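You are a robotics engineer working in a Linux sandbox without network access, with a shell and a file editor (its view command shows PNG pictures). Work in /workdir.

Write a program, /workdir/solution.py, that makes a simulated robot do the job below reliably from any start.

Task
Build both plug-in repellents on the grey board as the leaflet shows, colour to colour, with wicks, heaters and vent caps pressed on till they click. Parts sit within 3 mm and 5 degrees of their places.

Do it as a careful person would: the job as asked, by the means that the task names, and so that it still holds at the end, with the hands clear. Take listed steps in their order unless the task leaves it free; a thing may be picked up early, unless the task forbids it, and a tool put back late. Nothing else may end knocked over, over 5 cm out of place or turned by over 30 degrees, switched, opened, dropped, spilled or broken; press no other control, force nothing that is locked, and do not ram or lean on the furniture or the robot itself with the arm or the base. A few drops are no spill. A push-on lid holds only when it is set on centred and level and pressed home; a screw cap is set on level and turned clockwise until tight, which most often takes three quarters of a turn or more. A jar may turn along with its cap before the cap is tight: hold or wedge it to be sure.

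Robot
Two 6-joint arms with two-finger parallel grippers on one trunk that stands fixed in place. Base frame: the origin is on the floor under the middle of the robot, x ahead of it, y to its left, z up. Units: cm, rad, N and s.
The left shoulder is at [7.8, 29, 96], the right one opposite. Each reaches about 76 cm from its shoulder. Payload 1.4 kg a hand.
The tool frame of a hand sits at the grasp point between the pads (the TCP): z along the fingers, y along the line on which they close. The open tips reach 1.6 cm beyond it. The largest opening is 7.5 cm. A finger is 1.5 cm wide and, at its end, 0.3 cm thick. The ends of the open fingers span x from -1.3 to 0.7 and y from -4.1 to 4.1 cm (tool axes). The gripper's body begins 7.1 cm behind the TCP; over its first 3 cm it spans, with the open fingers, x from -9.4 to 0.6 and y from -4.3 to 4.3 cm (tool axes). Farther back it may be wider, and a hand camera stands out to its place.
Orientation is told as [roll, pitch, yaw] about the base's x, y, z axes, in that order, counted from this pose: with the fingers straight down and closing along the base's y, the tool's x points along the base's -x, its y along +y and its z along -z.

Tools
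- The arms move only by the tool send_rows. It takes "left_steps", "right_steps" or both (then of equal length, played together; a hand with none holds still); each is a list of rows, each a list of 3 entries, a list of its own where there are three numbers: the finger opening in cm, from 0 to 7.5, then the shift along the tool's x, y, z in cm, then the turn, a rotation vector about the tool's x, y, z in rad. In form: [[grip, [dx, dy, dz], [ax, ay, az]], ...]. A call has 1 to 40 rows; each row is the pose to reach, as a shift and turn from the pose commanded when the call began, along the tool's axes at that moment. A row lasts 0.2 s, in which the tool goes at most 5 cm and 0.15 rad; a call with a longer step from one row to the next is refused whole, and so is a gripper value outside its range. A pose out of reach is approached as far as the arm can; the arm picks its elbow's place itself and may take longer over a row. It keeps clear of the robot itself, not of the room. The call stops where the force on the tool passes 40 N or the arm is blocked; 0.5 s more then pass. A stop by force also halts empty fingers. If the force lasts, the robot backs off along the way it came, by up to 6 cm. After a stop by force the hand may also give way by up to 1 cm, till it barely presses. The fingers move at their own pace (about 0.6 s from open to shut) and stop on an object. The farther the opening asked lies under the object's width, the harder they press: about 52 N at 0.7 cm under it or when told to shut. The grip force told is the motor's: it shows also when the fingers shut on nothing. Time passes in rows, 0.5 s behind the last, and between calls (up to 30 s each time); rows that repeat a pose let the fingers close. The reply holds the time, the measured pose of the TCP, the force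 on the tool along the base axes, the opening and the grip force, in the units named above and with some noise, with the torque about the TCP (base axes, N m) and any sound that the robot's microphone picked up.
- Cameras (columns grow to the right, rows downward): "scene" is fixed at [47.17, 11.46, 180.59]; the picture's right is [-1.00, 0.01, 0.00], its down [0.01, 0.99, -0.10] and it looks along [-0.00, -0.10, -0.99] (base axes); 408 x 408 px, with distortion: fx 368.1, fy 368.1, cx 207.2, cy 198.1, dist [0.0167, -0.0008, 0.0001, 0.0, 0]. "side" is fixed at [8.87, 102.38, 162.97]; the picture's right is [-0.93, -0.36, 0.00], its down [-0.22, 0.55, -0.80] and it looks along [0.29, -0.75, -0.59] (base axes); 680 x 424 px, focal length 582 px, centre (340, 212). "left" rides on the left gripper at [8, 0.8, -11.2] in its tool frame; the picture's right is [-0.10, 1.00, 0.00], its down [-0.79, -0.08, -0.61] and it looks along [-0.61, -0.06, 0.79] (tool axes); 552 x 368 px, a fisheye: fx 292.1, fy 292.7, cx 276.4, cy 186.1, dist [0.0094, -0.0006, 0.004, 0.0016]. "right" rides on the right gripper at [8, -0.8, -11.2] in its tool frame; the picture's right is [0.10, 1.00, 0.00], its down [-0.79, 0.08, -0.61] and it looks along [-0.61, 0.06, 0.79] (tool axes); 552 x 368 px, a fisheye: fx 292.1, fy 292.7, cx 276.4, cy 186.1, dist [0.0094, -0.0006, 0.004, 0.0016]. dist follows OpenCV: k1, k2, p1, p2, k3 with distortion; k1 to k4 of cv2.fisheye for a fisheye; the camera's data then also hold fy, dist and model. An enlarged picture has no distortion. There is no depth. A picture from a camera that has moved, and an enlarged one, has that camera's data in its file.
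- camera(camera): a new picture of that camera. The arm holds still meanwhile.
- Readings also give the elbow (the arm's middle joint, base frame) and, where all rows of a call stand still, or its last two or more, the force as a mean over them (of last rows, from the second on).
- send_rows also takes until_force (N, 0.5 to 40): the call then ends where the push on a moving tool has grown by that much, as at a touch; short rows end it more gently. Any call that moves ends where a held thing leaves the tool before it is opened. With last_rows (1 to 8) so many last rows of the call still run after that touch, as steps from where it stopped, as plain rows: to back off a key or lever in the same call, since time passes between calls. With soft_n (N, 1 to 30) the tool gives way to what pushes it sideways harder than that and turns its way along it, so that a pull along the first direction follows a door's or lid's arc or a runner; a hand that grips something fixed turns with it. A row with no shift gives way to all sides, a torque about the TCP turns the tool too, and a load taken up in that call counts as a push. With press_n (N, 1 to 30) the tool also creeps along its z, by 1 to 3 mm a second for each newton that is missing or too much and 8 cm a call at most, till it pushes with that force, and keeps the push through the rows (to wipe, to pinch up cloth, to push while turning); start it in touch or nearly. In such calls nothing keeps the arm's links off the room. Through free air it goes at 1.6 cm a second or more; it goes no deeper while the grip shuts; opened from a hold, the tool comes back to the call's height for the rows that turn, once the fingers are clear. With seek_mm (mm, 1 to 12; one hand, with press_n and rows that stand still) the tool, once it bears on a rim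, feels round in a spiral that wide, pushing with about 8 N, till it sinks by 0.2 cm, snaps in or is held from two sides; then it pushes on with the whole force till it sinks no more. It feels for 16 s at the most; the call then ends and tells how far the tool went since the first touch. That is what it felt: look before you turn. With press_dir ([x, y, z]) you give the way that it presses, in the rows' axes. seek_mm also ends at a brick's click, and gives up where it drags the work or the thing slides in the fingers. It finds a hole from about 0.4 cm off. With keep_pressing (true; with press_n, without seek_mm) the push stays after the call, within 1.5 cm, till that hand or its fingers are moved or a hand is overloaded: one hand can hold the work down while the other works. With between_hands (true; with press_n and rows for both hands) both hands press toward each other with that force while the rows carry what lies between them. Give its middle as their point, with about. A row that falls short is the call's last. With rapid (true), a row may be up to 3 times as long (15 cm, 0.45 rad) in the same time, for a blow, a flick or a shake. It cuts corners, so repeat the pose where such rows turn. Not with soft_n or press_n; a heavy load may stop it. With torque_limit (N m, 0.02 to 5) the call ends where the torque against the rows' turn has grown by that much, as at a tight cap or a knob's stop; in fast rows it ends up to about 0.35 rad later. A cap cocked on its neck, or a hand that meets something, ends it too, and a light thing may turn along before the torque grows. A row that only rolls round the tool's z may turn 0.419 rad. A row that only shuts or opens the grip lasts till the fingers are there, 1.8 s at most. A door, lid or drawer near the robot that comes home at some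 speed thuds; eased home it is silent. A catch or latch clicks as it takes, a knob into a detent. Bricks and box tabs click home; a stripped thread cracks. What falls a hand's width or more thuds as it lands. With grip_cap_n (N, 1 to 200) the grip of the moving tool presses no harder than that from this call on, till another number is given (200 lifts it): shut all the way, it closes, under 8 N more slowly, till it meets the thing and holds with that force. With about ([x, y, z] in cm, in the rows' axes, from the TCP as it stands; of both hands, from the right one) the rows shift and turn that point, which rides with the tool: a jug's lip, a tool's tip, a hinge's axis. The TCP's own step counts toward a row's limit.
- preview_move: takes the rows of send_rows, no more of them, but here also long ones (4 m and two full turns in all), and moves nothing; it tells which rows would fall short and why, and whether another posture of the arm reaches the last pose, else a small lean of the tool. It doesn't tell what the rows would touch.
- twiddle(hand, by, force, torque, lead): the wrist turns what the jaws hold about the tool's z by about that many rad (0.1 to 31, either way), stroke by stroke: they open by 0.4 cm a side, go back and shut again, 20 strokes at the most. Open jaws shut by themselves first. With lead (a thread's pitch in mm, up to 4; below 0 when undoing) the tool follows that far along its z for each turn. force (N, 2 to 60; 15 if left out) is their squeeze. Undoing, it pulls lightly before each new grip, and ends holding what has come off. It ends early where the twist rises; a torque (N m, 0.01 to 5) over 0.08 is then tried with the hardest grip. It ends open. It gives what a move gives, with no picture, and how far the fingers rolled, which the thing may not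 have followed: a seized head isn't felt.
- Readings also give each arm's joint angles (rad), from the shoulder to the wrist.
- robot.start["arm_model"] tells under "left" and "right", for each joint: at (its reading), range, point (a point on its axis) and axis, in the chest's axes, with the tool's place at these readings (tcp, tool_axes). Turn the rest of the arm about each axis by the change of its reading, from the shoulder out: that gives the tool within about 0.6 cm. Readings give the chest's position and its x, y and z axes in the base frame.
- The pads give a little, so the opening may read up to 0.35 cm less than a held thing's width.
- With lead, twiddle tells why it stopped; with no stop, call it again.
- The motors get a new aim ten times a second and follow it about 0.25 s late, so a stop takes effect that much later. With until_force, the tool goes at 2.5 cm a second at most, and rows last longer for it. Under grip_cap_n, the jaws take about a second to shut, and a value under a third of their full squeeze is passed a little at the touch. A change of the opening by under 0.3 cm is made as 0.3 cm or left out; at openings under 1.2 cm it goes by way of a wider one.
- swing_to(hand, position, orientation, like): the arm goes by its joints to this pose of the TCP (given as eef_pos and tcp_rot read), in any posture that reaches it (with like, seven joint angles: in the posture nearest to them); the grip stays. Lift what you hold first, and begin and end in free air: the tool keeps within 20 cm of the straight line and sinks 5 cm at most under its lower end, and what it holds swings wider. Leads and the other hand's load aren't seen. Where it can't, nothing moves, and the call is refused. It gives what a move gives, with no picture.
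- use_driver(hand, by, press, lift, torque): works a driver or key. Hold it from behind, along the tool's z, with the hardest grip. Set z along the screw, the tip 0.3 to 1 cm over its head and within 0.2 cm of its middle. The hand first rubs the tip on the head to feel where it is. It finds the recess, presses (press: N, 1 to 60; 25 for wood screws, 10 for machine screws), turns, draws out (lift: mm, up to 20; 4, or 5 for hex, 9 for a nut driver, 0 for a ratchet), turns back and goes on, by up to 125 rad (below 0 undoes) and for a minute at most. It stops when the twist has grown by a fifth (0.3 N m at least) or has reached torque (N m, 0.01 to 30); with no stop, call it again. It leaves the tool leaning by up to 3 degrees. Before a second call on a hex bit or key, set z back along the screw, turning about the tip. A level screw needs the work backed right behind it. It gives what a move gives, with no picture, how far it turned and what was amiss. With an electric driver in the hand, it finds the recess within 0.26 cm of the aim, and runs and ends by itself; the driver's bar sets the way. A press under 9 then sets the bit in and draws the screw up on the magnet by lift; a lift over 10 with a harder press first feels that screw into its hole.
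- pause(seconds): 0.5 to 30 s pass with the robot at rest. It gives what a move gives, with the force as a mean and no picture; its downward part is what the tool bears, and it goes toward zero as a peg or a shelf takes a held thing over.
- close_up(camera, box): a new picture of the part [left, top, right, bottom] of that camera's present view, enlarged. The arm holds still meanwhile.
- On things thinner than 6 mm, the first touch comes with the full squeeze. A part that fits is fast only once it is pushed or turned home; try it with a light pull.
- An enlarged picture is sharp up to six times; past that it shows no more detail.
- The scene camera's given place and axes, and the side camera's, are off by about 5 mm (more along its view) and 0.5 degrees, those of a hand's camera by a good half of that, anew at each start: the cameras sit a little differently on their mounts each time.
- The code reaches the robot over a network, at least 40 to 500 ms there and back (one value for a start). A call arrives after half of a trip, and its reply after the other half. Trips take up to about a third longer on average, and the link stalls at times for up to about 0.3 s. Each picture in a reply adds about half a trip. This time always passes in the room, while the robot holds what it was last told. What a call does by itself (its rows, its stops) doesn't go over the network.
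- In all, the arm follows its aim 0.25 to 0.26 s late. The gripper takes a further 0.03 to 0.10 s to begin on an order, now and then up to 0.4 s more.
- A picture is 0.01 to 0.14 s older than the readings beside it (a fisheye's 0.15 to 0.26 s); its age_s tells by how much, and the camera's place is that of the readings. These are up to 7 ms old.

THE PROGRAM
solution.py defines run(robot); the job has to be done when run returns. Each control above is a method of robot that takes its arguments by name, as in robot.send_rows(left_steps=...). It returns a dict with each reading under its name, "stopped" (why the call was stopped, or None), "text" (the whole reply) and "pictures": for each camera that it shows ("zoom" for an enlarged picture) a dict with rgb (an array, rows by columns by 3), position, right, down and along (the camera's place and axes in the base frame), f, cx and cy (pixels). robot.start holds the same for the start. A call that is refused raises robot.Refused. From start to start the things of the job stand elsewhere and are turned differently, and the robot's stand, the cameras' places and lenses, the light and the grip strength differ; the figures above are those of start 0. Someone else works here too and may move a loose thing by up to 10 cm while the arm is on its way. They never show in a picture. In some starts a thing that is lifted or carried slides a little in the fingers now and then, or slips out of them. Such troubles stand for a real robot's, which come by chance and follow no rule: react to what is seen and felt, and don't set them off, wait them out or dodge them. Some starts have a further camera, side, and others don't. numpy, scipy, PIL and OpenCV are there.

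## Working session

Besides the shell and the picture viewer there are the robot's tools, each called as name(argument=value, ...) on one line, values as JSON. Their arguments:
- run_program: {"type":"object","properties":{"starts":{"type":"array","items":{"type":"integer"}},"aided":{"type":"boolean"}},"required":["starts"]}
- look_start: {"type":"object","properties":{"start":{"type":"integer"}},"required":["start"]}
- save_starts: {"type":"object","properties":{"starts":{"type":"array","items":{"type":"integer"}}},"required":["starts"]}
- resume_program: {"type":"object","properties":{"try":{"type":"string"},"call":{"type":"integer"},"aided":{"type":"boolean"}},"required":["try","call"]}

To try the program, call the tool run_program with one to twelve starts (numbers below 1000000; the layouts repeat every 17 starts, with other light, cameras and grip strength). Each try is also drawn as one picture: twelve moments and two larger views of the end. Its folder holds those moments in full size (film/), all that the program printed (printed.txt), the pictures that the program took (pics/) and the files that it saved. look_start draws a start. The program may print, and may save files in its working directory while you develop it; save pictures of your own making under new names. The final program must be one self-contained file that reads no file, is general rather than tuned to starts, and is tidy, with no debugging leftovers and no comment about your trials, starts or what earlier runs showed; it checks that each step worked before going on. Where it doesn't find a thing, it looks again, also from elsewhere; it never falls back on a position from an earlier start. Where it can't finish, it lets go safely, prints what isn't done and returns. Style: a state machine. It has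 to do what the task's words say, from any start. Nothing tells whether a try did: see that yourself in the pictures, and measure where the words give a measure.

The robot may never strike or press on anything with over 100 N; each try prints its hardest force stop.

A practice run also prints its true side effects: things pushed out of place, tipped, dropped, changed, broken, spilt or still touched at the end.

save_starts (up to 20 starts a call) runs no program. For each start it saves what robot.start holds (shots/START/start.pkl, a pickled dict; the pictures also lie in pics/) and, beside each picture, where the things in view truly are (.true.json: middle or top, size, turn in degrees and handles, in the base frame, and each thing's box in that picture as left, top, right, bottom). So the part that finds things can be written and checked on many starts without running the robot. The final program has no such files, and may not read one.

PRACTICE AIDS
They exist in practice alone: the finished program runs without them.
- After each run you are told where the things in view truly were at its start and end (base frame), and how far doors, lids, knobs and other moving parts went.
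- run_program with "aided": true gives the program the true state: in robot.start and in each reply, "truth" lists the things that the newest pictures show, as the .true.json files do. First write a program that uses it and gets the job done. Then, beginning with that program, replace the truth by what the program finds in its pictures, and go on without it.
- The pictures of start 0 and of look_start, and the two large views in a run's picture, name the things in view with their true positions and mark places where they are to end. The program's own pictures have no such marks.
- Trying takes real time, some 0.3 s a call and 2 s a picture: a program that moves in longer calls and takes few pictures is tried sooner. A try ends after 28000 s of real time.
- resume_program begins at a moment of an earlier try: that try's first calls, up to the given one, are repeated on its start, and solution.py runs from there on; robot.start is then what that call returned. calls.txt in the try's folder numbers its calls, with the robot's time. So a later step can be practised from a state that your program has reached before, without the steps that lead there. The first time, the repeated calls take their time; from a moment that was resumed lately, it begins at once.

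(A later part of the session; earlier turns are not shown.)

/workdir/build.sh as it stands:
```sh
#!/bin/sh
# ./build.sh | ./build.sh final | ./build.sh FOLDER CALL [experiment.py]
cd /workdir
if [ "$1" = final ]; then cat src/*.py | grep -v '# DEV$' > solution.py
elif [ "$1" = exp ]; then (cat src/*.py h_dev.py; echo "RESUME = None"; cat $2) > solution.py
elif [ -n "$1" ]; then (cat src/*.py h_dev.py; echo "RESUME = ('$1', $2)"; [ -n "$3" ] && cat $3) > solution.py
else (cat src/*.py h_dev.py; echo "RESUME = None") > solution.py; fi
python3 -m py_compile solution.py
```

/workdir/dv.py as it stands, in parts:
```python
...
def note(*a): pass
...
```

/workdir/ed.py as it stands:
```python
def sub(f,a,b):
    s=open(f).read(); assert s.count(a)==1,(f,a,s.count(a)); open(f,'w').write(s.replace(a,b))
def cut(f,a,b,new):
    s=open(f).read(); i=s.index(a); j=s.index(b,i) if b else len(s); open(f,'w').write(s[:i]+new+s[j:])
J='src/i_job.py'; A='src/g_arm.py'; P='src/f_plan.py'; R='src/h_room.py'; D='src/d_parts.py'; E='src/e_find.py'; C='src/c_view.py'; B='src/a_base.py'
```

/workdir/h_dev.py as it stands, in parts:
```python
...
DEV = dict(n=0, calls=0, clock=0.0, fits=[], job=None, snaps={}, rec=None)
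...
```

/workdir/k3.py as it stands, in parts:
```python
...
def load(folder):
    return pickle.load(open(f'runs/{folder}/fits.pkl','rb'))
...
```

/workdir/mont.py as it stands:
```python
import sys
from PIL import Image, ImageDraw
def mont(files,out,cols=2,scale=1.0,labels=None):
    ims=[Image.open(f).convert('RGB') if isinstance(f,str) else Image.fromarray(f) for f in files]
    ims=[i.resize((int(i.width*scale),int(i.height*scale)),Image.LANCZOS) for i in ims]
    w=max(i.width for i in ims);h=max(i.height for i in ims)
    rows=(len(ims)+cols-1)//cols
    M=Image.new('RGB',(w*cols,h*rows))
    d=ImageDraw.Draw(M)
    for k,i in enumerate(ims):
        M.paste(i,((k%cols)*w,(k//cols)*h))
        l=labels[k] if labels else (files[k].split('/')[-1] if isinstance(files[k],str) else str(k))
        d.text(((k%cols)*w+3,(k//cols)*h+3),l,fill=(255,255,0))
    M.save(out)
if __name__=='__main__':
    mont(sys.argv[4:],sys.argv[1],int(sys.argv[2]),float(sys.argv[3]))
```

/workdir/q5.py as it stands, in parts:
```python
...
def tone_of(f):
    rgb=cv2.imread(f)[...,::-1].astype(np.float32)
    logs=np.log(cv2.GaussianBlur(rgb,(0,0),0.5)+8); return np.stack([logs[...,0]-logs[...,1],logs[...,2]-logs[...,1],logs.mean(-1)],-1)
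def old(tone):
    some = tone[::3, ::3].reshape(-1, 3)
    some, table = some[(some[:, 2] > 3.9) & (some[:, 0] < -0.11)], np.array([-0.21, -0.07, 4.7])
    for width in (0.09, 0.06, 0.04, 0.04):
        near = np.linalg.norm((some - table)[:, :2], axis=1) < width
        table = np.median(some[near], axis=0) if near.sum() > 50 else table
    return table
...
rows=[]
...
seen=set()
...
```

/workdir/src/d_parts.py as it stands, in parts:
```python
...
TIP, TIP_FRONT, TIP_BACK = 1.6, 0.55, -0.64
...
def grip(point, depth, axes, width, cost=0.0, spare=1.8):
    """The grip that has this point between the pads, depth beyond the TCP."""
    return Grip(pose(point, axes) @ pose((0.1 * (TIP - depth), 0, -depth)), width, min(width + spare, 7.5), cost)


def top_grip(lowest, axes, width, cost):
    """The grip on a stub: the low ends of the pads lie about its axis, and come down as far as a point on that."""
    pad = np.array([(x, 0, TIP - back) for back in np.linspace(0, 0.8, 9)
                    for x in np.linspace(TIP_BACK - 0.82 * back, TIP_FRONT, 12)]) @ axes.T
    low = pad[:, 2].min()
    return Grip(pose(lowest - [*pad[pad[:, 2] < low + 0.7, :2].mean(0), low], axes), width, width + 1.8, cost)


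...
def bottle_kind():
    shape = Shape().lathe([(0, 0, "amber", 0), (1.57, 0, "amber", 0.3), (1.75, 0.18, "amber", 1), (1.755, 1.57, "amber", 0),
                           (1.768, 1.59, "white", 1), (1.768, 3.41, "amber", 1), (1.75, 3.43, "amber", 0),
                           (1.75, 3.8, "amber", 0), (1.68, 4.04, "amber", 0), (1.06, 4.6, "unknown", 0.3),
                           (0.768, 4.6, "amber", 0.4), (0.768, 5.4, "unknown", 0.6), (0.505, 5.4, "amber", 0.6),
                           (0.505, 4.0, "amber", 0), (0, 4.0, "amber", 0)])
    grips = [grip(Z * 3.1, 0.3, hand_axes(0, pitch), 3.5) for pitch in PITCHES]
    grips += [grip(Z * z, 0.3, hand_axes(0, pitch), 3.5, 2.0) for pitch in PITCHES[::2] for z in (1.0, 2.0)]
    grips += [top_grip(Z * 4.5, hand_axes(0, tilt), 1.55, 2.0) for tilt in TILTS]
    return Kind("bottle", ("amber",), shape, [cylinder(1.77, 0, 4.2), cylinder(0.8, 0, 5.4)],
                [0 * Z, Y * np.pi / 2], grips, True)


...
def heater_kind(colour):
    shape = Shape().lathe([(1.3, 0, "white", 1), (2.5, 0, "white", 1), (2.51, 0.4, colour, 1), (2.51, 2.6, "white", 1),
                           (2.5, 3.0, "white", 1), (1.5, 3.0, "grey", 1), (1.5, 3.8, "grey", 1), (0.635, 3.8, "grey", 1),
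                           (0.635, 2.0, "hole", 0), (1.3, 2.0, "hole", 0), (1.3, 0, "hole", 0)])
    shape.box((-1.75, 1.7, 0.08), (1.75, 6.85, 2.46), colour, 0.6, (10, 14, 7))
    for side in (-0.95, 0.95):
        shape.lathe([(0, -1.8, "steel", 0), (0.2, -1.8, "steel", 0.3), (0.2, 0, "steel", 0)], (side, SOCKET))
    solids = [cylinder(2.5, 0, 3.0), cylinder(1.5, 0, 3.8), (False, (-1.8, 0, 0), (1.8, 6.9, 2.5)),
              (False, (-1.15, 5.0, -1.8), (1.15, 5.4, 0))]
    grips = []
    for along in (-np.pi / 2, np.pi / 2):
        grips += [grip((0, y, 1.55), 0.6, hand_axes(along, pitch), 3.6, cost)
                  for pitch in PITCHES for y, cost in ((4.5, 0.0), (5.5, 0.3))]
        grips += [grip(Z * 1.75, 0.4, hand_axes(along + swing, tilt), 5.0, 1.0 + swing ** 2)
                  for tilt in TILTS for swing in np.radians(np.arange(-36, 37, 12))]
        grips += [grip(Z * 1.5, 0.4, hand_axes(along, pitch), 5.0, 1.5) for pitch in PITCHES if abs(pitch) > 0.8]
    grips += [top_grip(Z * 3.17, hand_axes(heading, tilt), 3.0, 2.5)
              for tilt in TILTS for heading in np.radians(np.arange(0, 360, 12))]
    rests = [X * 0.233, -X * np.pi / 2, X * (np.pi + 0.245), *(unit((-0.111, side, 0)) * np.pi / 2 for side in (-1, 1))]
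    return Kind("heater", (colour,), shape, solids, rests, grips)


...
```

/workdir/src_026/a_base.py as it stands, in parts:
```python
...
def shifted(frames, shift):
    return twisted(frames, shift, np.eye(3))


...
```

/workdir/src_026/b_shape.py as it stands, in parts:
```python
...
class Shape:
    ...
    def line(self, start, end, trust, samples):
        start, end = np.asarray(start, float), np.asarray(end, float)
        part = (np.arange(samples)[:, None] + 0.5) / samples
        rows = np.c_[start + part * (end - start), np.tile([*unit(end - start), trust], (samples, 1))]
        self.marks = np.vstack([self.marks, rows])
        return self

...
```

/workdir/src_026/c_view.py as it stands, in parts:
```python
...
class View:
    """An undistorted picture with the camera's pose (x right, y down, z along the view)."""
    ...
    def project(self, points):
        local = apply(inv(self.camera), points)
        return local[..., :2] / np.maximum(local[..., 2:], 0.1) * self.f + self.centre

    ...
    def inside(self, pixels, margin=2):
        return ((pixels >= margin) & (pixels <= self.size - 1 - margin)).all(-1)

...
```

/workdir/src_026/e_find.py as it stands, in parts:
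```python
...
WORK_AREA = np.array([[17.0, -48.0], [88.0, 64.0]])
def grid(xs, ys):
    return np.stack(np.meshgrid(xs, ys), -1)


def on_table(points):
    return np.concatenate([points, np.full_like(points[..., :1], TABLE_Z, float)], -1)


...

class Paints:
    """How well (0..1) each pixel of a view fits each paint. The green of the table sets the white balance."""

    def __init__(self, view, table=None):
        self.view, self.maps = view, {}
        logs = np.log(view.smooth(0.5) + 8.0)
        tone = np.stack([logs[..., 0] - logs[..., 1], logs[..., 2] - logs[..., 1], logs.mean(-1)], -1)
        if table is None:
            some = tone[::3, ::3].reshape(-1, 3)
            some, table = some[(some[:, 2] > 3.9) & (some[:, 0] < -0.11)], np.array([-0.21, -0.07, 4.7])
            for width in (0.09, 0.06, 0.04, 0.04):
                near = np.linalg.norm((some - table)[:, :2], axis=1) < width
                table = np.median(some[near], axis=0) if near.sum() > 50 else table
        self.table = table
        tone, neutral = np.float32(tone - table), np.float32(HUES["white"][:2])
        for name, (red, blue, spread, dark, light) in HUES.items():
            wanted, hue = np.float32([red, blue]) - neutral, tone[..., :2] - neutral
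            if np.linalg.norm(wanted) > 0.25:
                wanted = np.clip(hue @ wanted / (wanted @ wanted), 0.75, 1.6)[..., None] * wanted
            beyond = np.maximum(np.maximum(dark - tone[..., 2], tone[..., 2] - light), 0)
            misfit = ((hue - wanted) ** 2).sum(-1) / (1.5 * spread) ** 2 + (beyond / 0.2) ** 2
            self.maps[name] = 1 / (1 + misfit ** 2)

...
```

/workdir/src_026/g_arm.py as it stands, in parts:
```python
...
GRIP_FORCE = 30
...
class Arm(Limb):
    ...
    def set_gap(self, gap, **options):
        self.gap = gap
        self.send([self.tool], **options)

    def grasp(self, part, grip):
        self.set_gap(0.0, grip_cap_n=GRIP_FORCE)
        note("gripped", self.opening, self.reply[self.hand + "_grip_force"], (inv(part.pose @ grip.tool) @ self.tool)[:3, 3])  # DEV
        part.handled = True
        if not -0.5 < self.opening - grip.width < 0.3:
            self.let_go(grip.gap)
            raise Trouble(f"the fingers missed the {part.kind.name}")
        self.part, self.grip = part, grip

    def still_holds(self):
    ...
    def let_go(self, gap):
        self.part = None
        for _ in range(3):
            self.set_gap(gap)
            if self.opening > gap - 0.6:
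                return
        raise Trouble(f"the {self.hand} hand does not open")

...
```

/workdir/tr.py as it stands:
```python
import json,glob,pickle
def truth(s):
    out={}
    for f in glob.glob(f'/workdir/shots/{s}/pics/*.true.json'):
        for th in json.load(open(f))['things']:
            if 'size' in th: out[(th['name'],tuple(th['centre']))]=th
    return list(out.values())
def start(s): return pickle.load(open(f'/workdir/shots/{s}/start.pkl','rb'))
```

```bash
cd /workdir && cat >> q5.py <<'EOF'
d=np.array([np.linalg.norm((r[2]-r[3])[:2]) for r in rows]); print(np.sort(d)[-8:].round(3))
N=np.array([r[3] for r in rows]); print(np.sort(N[:,0])[[0,1,2,3,-4,-3,-2,-1]].round(2),np.sort(N[:,1])[[0,1,2,3,-4,-3,-2,-1]].round(2))
for i in d.argsort()[-3:]: print(rows[i])
print([r for r in rows if '179' in r[0]])
EOF
python3 q5.py | tail -6; python3 mont.py m.png 2 0.8 runs/027_start179/pics/000_side.png runs/028_start189/pics/000_side.png $(ls runs/028_start193/pics/*zoom*.png | sed -n 14p)
```

```text
[0.008 0.009 0.01  0.015 0.027 0.143 0.149 0.277]
[-0.47 -0.28 -0.28 -0.25 -0.14 -0.13 -0.1  -0.08] [-0.13 -0.13 -0.12 -0.12 -0.02 -0.01  0.01  0.05]
('runs/019_start17/pics/000_side.png', array([-0.218, -0.07 ,  4.736], dtype=float32), array([-0.224, -0.065,  4.849], dtype=float32), array([-0.102,  0.009,  5.023], dtype=float32))
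('runs/025_start70/pics/000_side.png', array([-0.122, -0.106,  4.572], dtype=float32), array([-0.205, -0.101,  4.792], dtype=float32), array([-0.078, -0.023,  5.091], dtype=float32))
('runs/028_start193/pics/000_scene.png', array([-0.462,  0.06 ,  4.964], dtype=float32), array([-0.221, -0.064,  4.721], dtype=float32), array([-0.472,  0.054,  4.949], dtype=float32))
[('runs/027_start179/pics/000_scene.png', array([-0.218, -0.092,  4.918], dtype=float32), array([-0.226, -0.092,  4.942], dtype=float32), array([-0.234, -0.097,  4.932], dtype=float32)), ('runs/027_start179/pics/000_side.png', array([ 0.066, -0.328,  4.486], dtype=float32), array([-0.219, -0.085,  4.942], dtype=float32), array([-0.22 , -0.085,  4.941], dtype=float32))]
```

View /workdir/m.png

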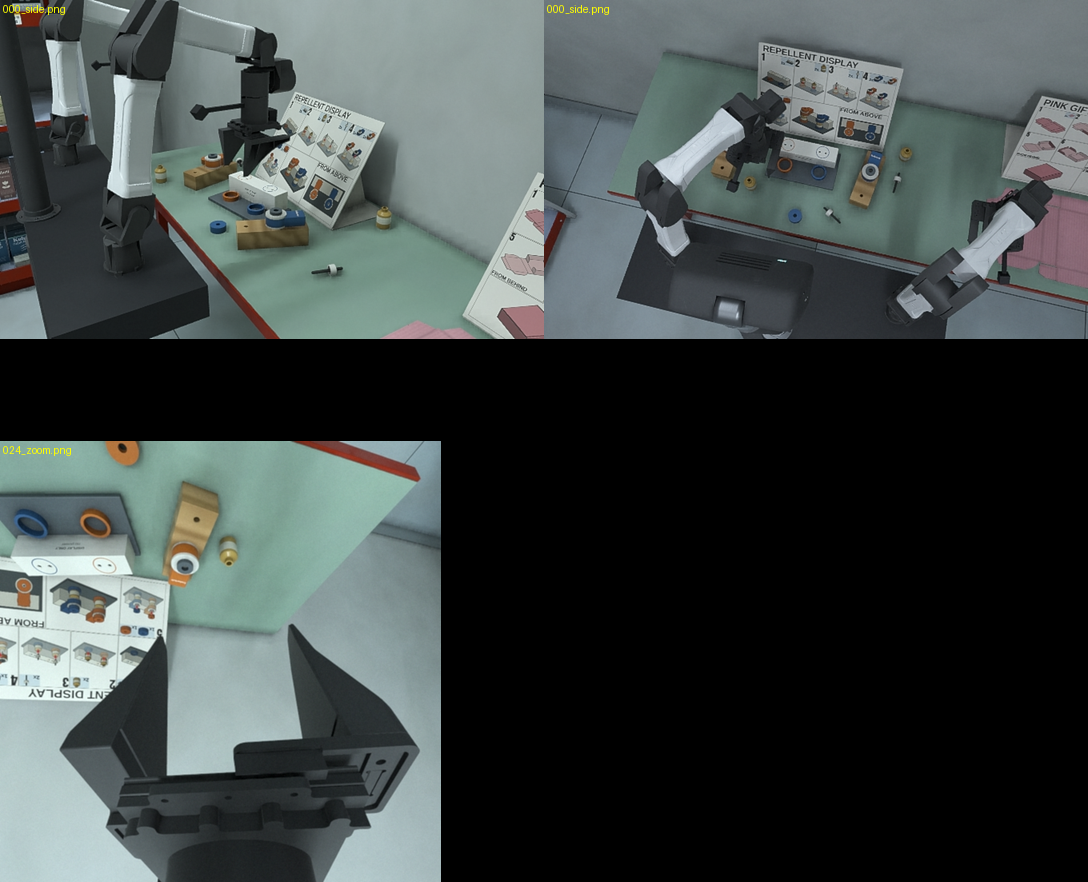

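```bash
cd /workdir && cat > e43.py <<'EOF'
from ed import *
cut(E, "        if table is None:\n", "        tone, neutral =", '''        self.table = table = table_tone(view, tone) if table is None else table
''')
sub(E, "class Paints:\n", '''def table_tone(view, tone):
    """The commonest of the greenest tones in the work area."""
    pixels = view.project(on_table(grid(*[np.arange(low, high) for low, high in WORK_AREA.T]))).reshape(-1, 2)
    pixels = pixels[view.inside(pixels)].astype(int)
    tone = cv2.blur(tone, (3, 3))
    some = tone[pixels[:, 1], pixels[:, 0]] if len(pixels) > 100 else tone[::3, ::3].reshape(-1, 3)
    some = some[some[:, 2] >= np.percentile(some[:, 2], 90) - 1.3]
    table = np.median(some[np.argsort(some[:, 0] + some[:, 1])[:len(some) // 4]], axis=0)
    for _ in range(3):
        distance = np.linalg.norm((some - table)[:, :2], axis=1)
        table = np.median(some[distance < distance.min() + 0.04], axis=0)
    return table


class Paints:
''')
cut(D, 'def top_grip(', '    low = pad', '''def top_grip(lowest, axes, width, cost):
    """The grip on a stub: the low ends of the pads lie about its axis, and come down as far as a point on that."""
    pad = np.array([(x, 0, TIP - back) for back in np.linspace(0, 0.8, 9)
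                    for x in np.linspace(TIP_BACK - 0.82 * back, TIP_FRONT + 0.15, 12)]) @ axes.T
''')
sub(D, "top_grip(Z * 4.5,", "top_grip(Z * 4.7,")
sub(D, "top_grip(Z * 3.17,", "top_grip(Z * 3.12,")
sub(A, '''    def grasp(self, part, grip):
        self.set_gap(0.0, grip_cap_n=GRIP_FORCE)
''', '''    def grasp(self, part, grip):
        """Shuts the fingers on a part. If they catch on something wider, they try again a little higher."""
        self.set_gap(0.0, grip_cap_n=GRIP_FORCE)
        if self.opening > grip.width + 0.3:
            note("too wide", self.opening)  # DEV
            self.let_go(grip.gap)
            self.line(shifted(self.tool, Z * 0.3), pace=0.2)
            self.set_gap(0.0)
''')
EOF
python3 e43.py && ./build.sh && cat > q6.py <<'EOF'
from dv import *
import glob,json
exec(open('q5.py').read().split('rows=[]')[0].split('import glob,json')[1])
rows=[];seen=set()
for f in sorted(glob.glob('runs/*/pics/000_*.png')+glob.glob('shots/*/pics/*.png')):
    j=f[:-4]+'.json'
    if not os.path.exists(j): continue
    d=json.load(open(j)); im=cv2.imread(f); key=int(im.sum())
    if key in seen: continue
    seen.add(key)
    t=tone_of(f); d['rgb']=im[...,::-1]; v=View(d)
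    rows.append((f,old(t),table_tone(v,t),float(cv2.Laplacian(im[...,1],cv2.CV_32F).std()),float((im.max(2)>250).mean())))
for tag in ('scene','side','left','right'):
    R=[r for r in rows if tag in r[0]]; N=np.array([r[2] for r in R]); d=np.array([np.linalg.norm((r[1]-r[2])[:2]) for r in R])
    print(tag,len(R),'diff',[(R[i][0][5:20],round(float(d[i]),2)) for i in d.argsort()[-3:]])
    print('   ',*[np.sort(N[:,k])[[0,1,2,-3,-2,-1]].round(2) for k in range(3)],'sharp',np.sort([r[3] for r in R])[[0,1,-2,-1]].round(0),'clip',np.sort([r[4] for r in R])[-3:].round(2))
EOF
python3 q6.py
```

```text
scene 91 diff [('/11/pics/000_sc', 0.0), ('028_start198/pi', 0.0), ('028_start193/pi', 0.28)]
    [-0.47 -0.27 -0.25 -0.16 -0.16 -0.14] [-0.12 -0.12 -0.12 -0.03 -0.01  0.06] [4.53 4.53 4.57 4.99 4.99 5.1 ] sharp [ 12.  13.  35. 100.] clip [0.03 0.04 0.06]
side 92 diff [('020_start20/pic', 0.0), ('/20/pics/000_si', 0.0), ('/9/pics/000_sid', 0.0)]
    [-0.28 -0.24 -0.24 -0.14 -0.14 -0.13] [-0.13 -0.13 -0.12 -0.03 -0.03 -0.02] [4.47 4.56 4.6  4.95 4.95 4.97] sharp [16. 16. 56. 95.] clip [0.02 0.02 0.03]
left 89 diff [('/13/pics/000_le', 0.0), ('/16/pics/000_le', 0.11), ('027_start178/pi', 0.13)]
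    [-0.28 -0.28 -0.28 -0.12 -0.12 -0.1 ] [-0.13 -0.13 -0.13 -0.02 -0.02 -0.01] [4.47 4.49 4.55 4.99 5.01 5.02] sharp [ 6.  7. 26. 84.] clip [0.   0.01 0.01]
right 89 diff [('025_start96/pic', 0.0), ('024_start79/pic', 0.01), ('027_start180/pi', 0.13)]
    [-0.27 -0.24 -0.24 -0.13 -0.11 -0.08] [-0.16 -0.14 -0.14 -0.04 -0.04 -0.03] [4.48 4.53 4.54 5.02 5.02 5.02] sharp [ 5.  5. 23. 83.] clip [0.   0.   0.01]
```

save_starts(starts=[1000,1001,1002,1003,1004,1005,1006,1007,1008,1009,1010,1011,1012,1013,1014,1015,1016,1017,1018,1019])

```text
shots/1000: start.pkl, pics/000_scene.true.json, pics/000_right.true.json, pics/000_left.true.json, pics/000_side.true.json
shots/1001: start.pkl, pics/000_scene.true.json, pics/000_right.true.json, pics/000_left.true.json, pics/000_side.true.json
shots/1002: start.pkl, pics/000_scene.true.json, pics/000_right.true.json, pics/000_left.true.json, pics/000_side.true.json
shots/1003: start.pkl, pics/000_scene.true.json, pics/000_right.true.json, pics/000_left.true.json, pics/000_side.true.json
shots/1004: start.pkl, pics/000_scene.true.json, pics/000_right.true.json, pics/000_left.true.json, pics/000_side.true.json
shots/1005: start.pkl, pics/000_scene.true.json, pics/000_right.true.json, pics/000_left.true.json, pics/000_side.true.json
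shots/1006: start.pkl, pics/000_scene.true.json, pics/000_right.true.json, pics/000_left.true.json, pics/000_side.true.json
shots/1007: start.pkl, pics/000_scene.true.json, pics/000_right.true.json, pics/000_left.true.json, pics/000_side.true.json
shots/1008: start.pkl, pics/000_scene.true.json, pics/000_right.true.json, pics/000_left.true.json, pics/000_side.true.json
shots/1009: start.pkl, pics/000_scene.true.json, pics/000_right.true.json, pics/000_left.true.json, pics/000_side.true.json
shots/1010: start.pkl, pics/000_scene.true.json, pics/000_right.true.json, pics/000_left.true.json, pics/000_side.true.json
shots/1011: start.pkl, pics/000_scene.true.json, pics/000_right.true.json, pics/000_left.true.json, pics/000_side.true.json
shots/1012: start.pkl, pics/000_scene.true.json, pics/000_right.true.json, pics/000_left.true.json, pics/000_side.true.json
shots/1013: start.pkl, pics/000_scene.true.json, pics/000_right.true.json, pics/000_left.true.json, pics/000_side.true.json
shots/1014: start.pkl, pics/000_scene.true.json, pics/000_right.true.json, pics/000_left.true.json, pics/000_side.true.json
shots/1015: start.pkl, pics/000_scene.true.json, pics/000_right.true.json, pics/000_left.true.json, pics/000_side.true.json
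shots/1016: start.pkl, pics/000_scene.true.json, pics/000_right.true.json, pics/000_left.true.json, pics/000_side.true.json
shots/1017: start.pkl, pics/000_scene.true.json, pics/000_right.true.json, pics/000_left.true.json, pics/000_side.true.json
shots/1018: start.pkl, pics/000_scene.true.json, pics/000_right.true.json, pics/000_left.true.json, pics/000_side.true.json
shots/1019: start.pkl, pics/000_scene.true.json, pics/000_right.true.json, pics/000_left.true.json, pics/000_side.true.json
```

```bash
cd /workdir; ls shots | wc -l; ls shots/1000 shots/1000/pics; cat p3.py | head -40
```

```text
53
shots/1000:
pics
start.pkl

shots/1000/pics:
000_left.json
000_left.png
000_left.true.json
000_right.json
000_right.png
000_right.true.json
000_scene.json
000_scene.png
000_scene.true.json
000_side.json
000_side.png
000_side.true.json
from p1 import *
def diag(room,part,top=6):
    kind=part.kind; frame=part.pose; grips=kind.grips
    level = -math.atan2(frame[2, 0], frame[2, 1]) + np.pi / 2 if abs(frame[2, 2]) < 0.7 else 0.0
    frames = np.array([frame @ spin(Z * (level + angle)) for angle in (np.radians(np.arange(0, 360, 10)) if kind.turned else [0.0])])
    tools = frames[:, None] @ np.array([row.tool for row in grips]); rows=[]
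    for arm in ARMS:
        c=np.where(is_steep(tools),posture_costs(arm,tools,HOVER),np.inf)
        for i,j in np.argwhere(np.isfinite(c)):
            T=tools[i,j]; way=np.stack([backed(T,p*HOVER) for p in (0,0.25,0.6,1)]); cloud=hand_cloud(round(grips[j].gap,1),OUTWARD[arm.hand]); size=np.linalg.norm(cloud*[1,0,1],axis=1)
            r=clearances(room.things,placed(way,cloud),0.06+0.07*size); l=clearances(room.things,arm_points(arm.hand,arm.joints(way)[0]),5.0)
            e,h=r[:,size<3.5].min(),r[:,size>=3.5].min(); k=np.unravel_index(r.argmin(),r.shape); p=placed(way,cloud)[k]
            who=min([(t.distance(p[None])[0],t.kind.name) for t in room.things]+[(p[2]-74,'table')])[1]
            rows.append((min(e,h,l.min()**3),f'{arm.hand[0]} w{grips[j].width} c{c[i,j]:.1f} {desc(arm,T)} ends {e:.2f} hand {h:.2f} ({who} {cloud[k[1]].round(1)}) link {5*l.min():.1f}'))
    print(kind.name,part.middle.round(1),'axis',part.pose[:3,2].round(2),len(rows))
    for w in sorted({g.width for g in grips}):
        for r in [r for r in sorted(rows,key=lambda r:-r[0]) if f'w{w} ' in r[1]][:top]: print('   ',r[1])
if __name__=='__main__':
  for s in (5,8,11):
    room=layout(s); print('layout',s)
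    for t in room.things[1:]: 
        if s==11: print('  ',t.kind.name,t.middle.round(1))
    B=room.board
    for b,c in zip(room.all(BOTTLE),SIDES): b.pose=B.pose@pose((SIDES[c],RING_Y,PLATE_TOP))
    for w in room.all(WICK):
        if s==11 or np.linalg.norm(w.middle[:2]-[6,30])>57 and w.middle[1]>0: diag(room,w,3)
```

save_starts(starts=[1020,1021,1022,1023,1024,1025,1026,1027,1028,1029,1030,1031,1032,1033,1034,1035,1036,1037,1038,1039])

```text
shots/1020: start.pkl, pics/000_scene.true.json, pics/000_right.true.json, pics/000_left.true.json, pics/000_side.true.json
shots/1021: start.pkl, pics/000_scene.true.json, pics/000_right.true.json, pics/000_left.true.json, pics/000_side.true.json
shots/1022: start.pkl, pics/000_scene.true.json, pics/000_right.true.json, pics/000_left.true.json, pics/000_side.true.json
shots/1023: start.pkl, pics/000_scene.true.json, pics/000_right.true.json, pics/000_left.true.json, pics/000_side.true.json
shots/1024: start.pkl, pics/000_scene.true.json, pics/000_right.true.json, pics/000_left.true.json, pics/000_side.true.json
shots/1025: start.pkl, pics/000_scene.true.json, pics/000_right.true.json, pics/000_left.true.json, pics/000_side.true.json
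shots/1026: start.pkl, pics/000_scene.true.json, pics/000_right.true.json, pics/000_left.true.json, pics/000_side.true.json
shots/1027: start.pkl, pics/000_scene.true.json, pics/000_right.true.json, pics/000_left.true.json, pics/000_side.true.json
shots/1028: start.pkl, pics/000_scene.true.json, pics/000_right.true.json, pics/000_left.true.json, pics/000_side.true.json
shots/1029: start.pkl, pics/000_scene.true.json, pics/000_right.true.json, pics/000_left.true.json, pics/000_side.true.json
shots/1030: start.pkl, pics/000_scene.true.json, pics/000_right.true.json, pics/000_left.true.json, pics/000_side.true.json
shots/1031: start.pkl, pics/000_scene.true.json, pics/000_right.true.json, pics/000_left.true.json, pics/000_side.true.json
shots/1032: start.pkl, pics/000_scene.true.json, pics/000_right.true.json, pics/000_left.true.json, pics/000_side.true.json
shots/1033: start.pkl, pics/000_scene.true.json, pics/000_right.true.json, pics/000_left.true.json, pics/000_side.true.json
shots/1034: start.pkl, pics/000_scene.true.json, pics/000_right.true.json, pics/000_left.true.json, pics/000_side.true.json
shots/1035: start.pkl, pics/000_scene.true.json, pics/000_right.true.json, pics/000_left.true.json, pics/000_side.true.json
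shots/1036: start.pkl, pics/000_scene.true.json, pics/000_right.true.json, pics/000_left.true.json, pics/000_side.true.json
shots/1037: start.pkl, pics/000_scene.true.json, pics/000_right.true.json, pics/000_left.true.json, pics/000_side.true.json
shots/1038: start.pkl, pics/000_scene.true.json, pics/000_right.true.json, pics/000_left.true.json, pics/000_side.true.json
shots/1039: start.pkl, pics/000_scene.true.json, pics/000_right.true.json, pics/000_left.true.json, pics/000_side.true.json
```

save_starts(starts=[1040,1041,1042,1043,1044,1045,1046,1047,1048,1049,1050,1051,1052,1053,1054,1055,1056,1057,1058,1059])

```text
shots/1040: start.pkl, pics/000_scene.true.json, pics/000_right.true.json, pics/000_left.true.json, pics/000_side.true.json
shots/1041: start.pkl, pics/000_scene.true.json, pics/000_right.true.json, pics/000_left.true.json, pics/000_side.true.json
shots/1042: start.pkl, pics/000_scene.true.json, pics/000_right.true.json, pics/000_left.true.json, pics/000_side.true.json
shots/1043: start.pkl, pics/000_scene.true.json, pics/000_right.true.json, pics/000_left.true.json, pics/000_side.true.json
shots/1044: start.pkl, pics/000_scene.true.json, pics/000_right.true.json, pics/000_left.true.json, pics/000_side.true.json
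shots/1045: start.pkl, pics/000_scene.true.json, pics/000_right.true.json, pics/000_left.true.json, pics/000_side.true.json
shots/1046: start.pkl, pics/000_scene.true.json, pics/000_right.true.json, pics/000_left.true.json, pics/000_side.true.json
shots/1047: start.pkl, pics/000_scene.true.json, pics/000_right.true.json, pics/000_left.true.json, pics/000_side.true.json
shots/1048: start.pkl, pics/000_scene.true.json, pics/000_right.true.json, pics/000_left.true.json, pics/000_side.true.json
shots/1049: start.pkl, pics/000_scene.true.json, pics/000_right.true.json, pics/000_left.true.json, pics/000_side.true.json
shots/1050: start.pkl, pics/000_scene.true.json, pics/000_right.true.json, pics/000_left.true.json, pics/000_side.true.json
shots/1051: start.pkl, pics/000_scene.true.json, pics/000_right.true.json, pics/000_left.true.json, pics/000_side.true.json
shots/1052: start.pkl, pics/000_scene.true.json, pics/000_right.true.json, pics/000_left.true.json, pics/000_side.true.json
shots/1053: start.pkl, pics/000_scene.true.json, pics/000_right.true.json, pics/000_left.true.json, pics/000_side.true.json
shots/1054: start.pkl, pics/000_scene.true.json, pics/000_right.true.json, pics/000_left.true.json, pics/000_side.true.json
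shots/1055: start.pkl, pics/000_scene.true.json, pics/000_right.true.json, pics/000_left.true.json, pics/000_side.true.json
shots/1056: start.pkl, pics/000_scene.true.json, pics/000_right.true.json, pics/000_left.true.json, pics/000_side.true.json
shots/1057: start.pkl, pics/000_scene.true.json, pics/000_right.true.json, pics/000_left.true.json, pics/000_side.true.json
shots/1058: start.pkl, pics/000_scene.true.json, pics/000_right.true.json, pics/000_left.true.json, pics/000_side.true.json
shots/1059: start.pkl, pics/000_scene.true.json, pics/000_right.true.json, pics/000_left.true.json, pics/000_side.true.json
```

save_starts(starts=[1060,1061,1062,1063,1064,1065,1066,1067,1068,1069,1070,1071,1072,1073,1074,1075,1076,1077,1078,1079])

```text
shots/1060: start.pkl, pics/000_scene.true.json, pics/000_right.true.json, pics/000_left.true.json, pics/000_side.true.json
shots/1061: start.pkl, pics/000_scene.true.json, pics/000_right.true.json, pics/000_left.true.json, pics/000_side.true.json
shots/1062: start.pkl, pics/000_scene.true.json, pics/000_right.true.json, pics/000_left.true.json, pics/000_side.true.json
shots/1063: start.pkl, pics/000_scene.true.json, pics/000_right.true.json, pics/000_left.true.json, pics/000_side.true.json
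shots/1064: start.pkl, pics/000_scene.true.json, pics/000_right.true.json, pics/000_left.true.json, pics/000_side.true.json
shots/1065: start.pkl, pics/000_scene.true.json, pics/000_right.true.json, pics/000_left.true.json, pics/000_side.true.json
shots/1066: start.pkl, pics/000_scene.true.json, pics/000_right.true.json, pics/000_left.true.json, pics/000_side.true.json
shots/1067: start.pkl, pics/000_scene.true.json, pics/000_right.true.json, pics/000_left.true.json, pics/000_side.true.json
shots/1068: start.pkl, pics/000_scene.true.json, pics/000_right.true.json, pics/000_left.true.json, pics/000_side.true.json
shots/1069: start.pkl, pics/000_scene.true.json, pics/000_right.true.json, pics/000_left.true.json, pics/000_side.true.json
shots/1070: start.pkl, pics/000_scene.true.json, pics/000_right.true.json, pics/000_left.true.json, pics/000_side.true.json
shots/1071: start.pkl, pics/000_scene.true.json, pics/000_right.true.json, pics/000_left.true.json, pics/000_side.true.json
shots/1072: start.pkl, pics/000_scene.true.json, pics/000_right.true.json, pics/000_left.true.json, pics/000_side.true.json
shots/1073: start.pkl, pics/000_scene.true.json, pics/000_right.true.json, pics/000_left.true.json, pics/000_side.true.json
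shots/1074: start.pkl, pics/000_scene.true.json, pics/000_right.true.json, pics/000_left.true.json, pics/000_side.true.json
shots/1075: start.pkl, pics/000_scene.true.json, pics/000_right.true.json, pics/000_left.true.json, pics/000_side.true.json
shots/1076: start.pkl, pics/000_scene.true.json, pics/000_right.true.json, pics/000_left.true.json, pics/000_side.true.json
shots/1077: start.pkl, pics/000_scene.true.json, pics/000_right.true.json, pics/000_left.true.json, pics/000_side.true.json
shots/1078: start.pkl, pics/000_scene.true.json, pics/000_right.true.json, pics/000_left.true.json, pics/000_side.true.json
shots/1079: start.pkl, pics/000_scene.true.json, pics/000_right.true.json, pics/000_left.true.json, pics/000_side.true.json
```

```bash
cd /workdir && cat > q7.py <<'EOF'
from dv import *
import glob,json
exec(open('q5.py').read().split('rows=[]')[0].split('import glob,json')[1])
rows=[];seen=set()
for f in sorted(glob.glob('runs/*/pics/000_*.png')+glob.glob('shots/*/pics/*.png')):
    j=f[:-4]+'.json'
    if not os.path.exists(j): continue
    d=json.load(open(j)); im=cv2.imread(f); key=int(im.sum())
    if key in seen: continue
    seen.add(key)
    t=tone_of(f); d['rgb']=im[...,::-1]; v=View(d); L=np.abs(cv2.Laplacian(im[...,1],cv2.CV_32F))
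    rows.append((f.replace('/pics/000_',':')[:-4].split('/')[-1].split('start')[-1],*table_tone(v,t),float(np.median(L)),float(np.percentile(L,99)),float((im.max(2)>250).mean())))
for tag in ('s','lr'):
    R=[r for r in rows if r[0].split(':')[1][0] in tag]; N=np.array([r[1:] for r in R]); print(tag,len(R))
    for k,n in enumerate(('red','blue','bright','noise','edge','clip')):
        o=N[:,k].argsort(); print('  ',n,round(float(np.median(N[:,k])),2),[(R[i][0],round(float(N[i,k]),2)) for i in (*o[:3],*o[-4:])])
EOF
python3 q7.py | sed "s/'//g"
```

```text
s 335
   red -0.2 [(193:scene, -0.47), (1061:scene, -0.34), (75:side, -0.28), (1:side, -0.14), (1009:side, -0.13), (190:side, -0.13), (1018:scene, -0.12)]
   blue -0.07 [(1018:scene, -0.19), (1027:side, -0.18), (1009:side, -0.16), (1028:scene, -0.01), (1061:scene, 0.0), (1032:side, 0.03), (193:scene, 0.06)]
   bright 4.75 [(52:side, 4.47), (1035:side, 4.49), (20:scene, 4.53), (1:scene, 4.99), (1:scene, 4.99), (1017:scene, 5.05), (95:scene, 5.1)]
   noise 3.0 [(44:side, 2.0), (22:side, 2.0), (42:side, 2.0), (3:scene, 6.0), (45:scene, 6.0), (18:scene, 6.0), (1060:scene, 7.0)]
   edge 117.0 [(1021:scene, 47.0), (1070:scene, 52.0), (59:scene, 52.0), (1006:side, 271.0), (70:side, 277.0), (30:side, 453.0), (30:scene, 470.0)]
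   clip 0.0 [(0:scene, 0.0), (9:side, 0.0), (10:scene, 0.0), (1017:scene, 0.03), (1017:side, 0.04), (193:scene, 0.04), (95:scene, 0.06)]
lr 330
   red -0.2 [(30:left, -0.28), (30:left, -0.28), (30:left, -0.28), (16:left, -0.12), (79:right, -0.11), (178:left, -0.1), (180:right, -0.08)]
   blue -0.08 [(1001:right, -0.16), (1074:right, -0.14), (52:right, -0.14), (201:left, -0.02), (45:left, -0.02), (36:left, -0.01), (1028:left, -0.01)]
   bright 4.77 [(175:left, 4.47), (19:right, 4.48), (181:left, 4.49), (1:right, 5.02), (1:right, 5.02), (179:right, 5.02), (1012:right, 5.05)]
   noise 3.0 [(8:left, 2.0), (7:right, 2.0), (6:right, 2.0), (1077:right, 6.0), (20:right, 6.0), (30:left, 6.0), (30:left, 7.0)]
   edge 45.0 [(1054:left, 20.0), (14:right, 20.0), (1039:left, 21.0), (1045:left, 117.0), (81:left, 120.0), (30:right, 436.0), (30:left, 445.0)]
   clip 0.0 [(1040:left, 0.0), (1045:right, 0.0), (1044:left, 0.0), (1012:right, 0.0), (30:left, 0.01), (179:left, 0.01), (30:right, 0.01)]
```

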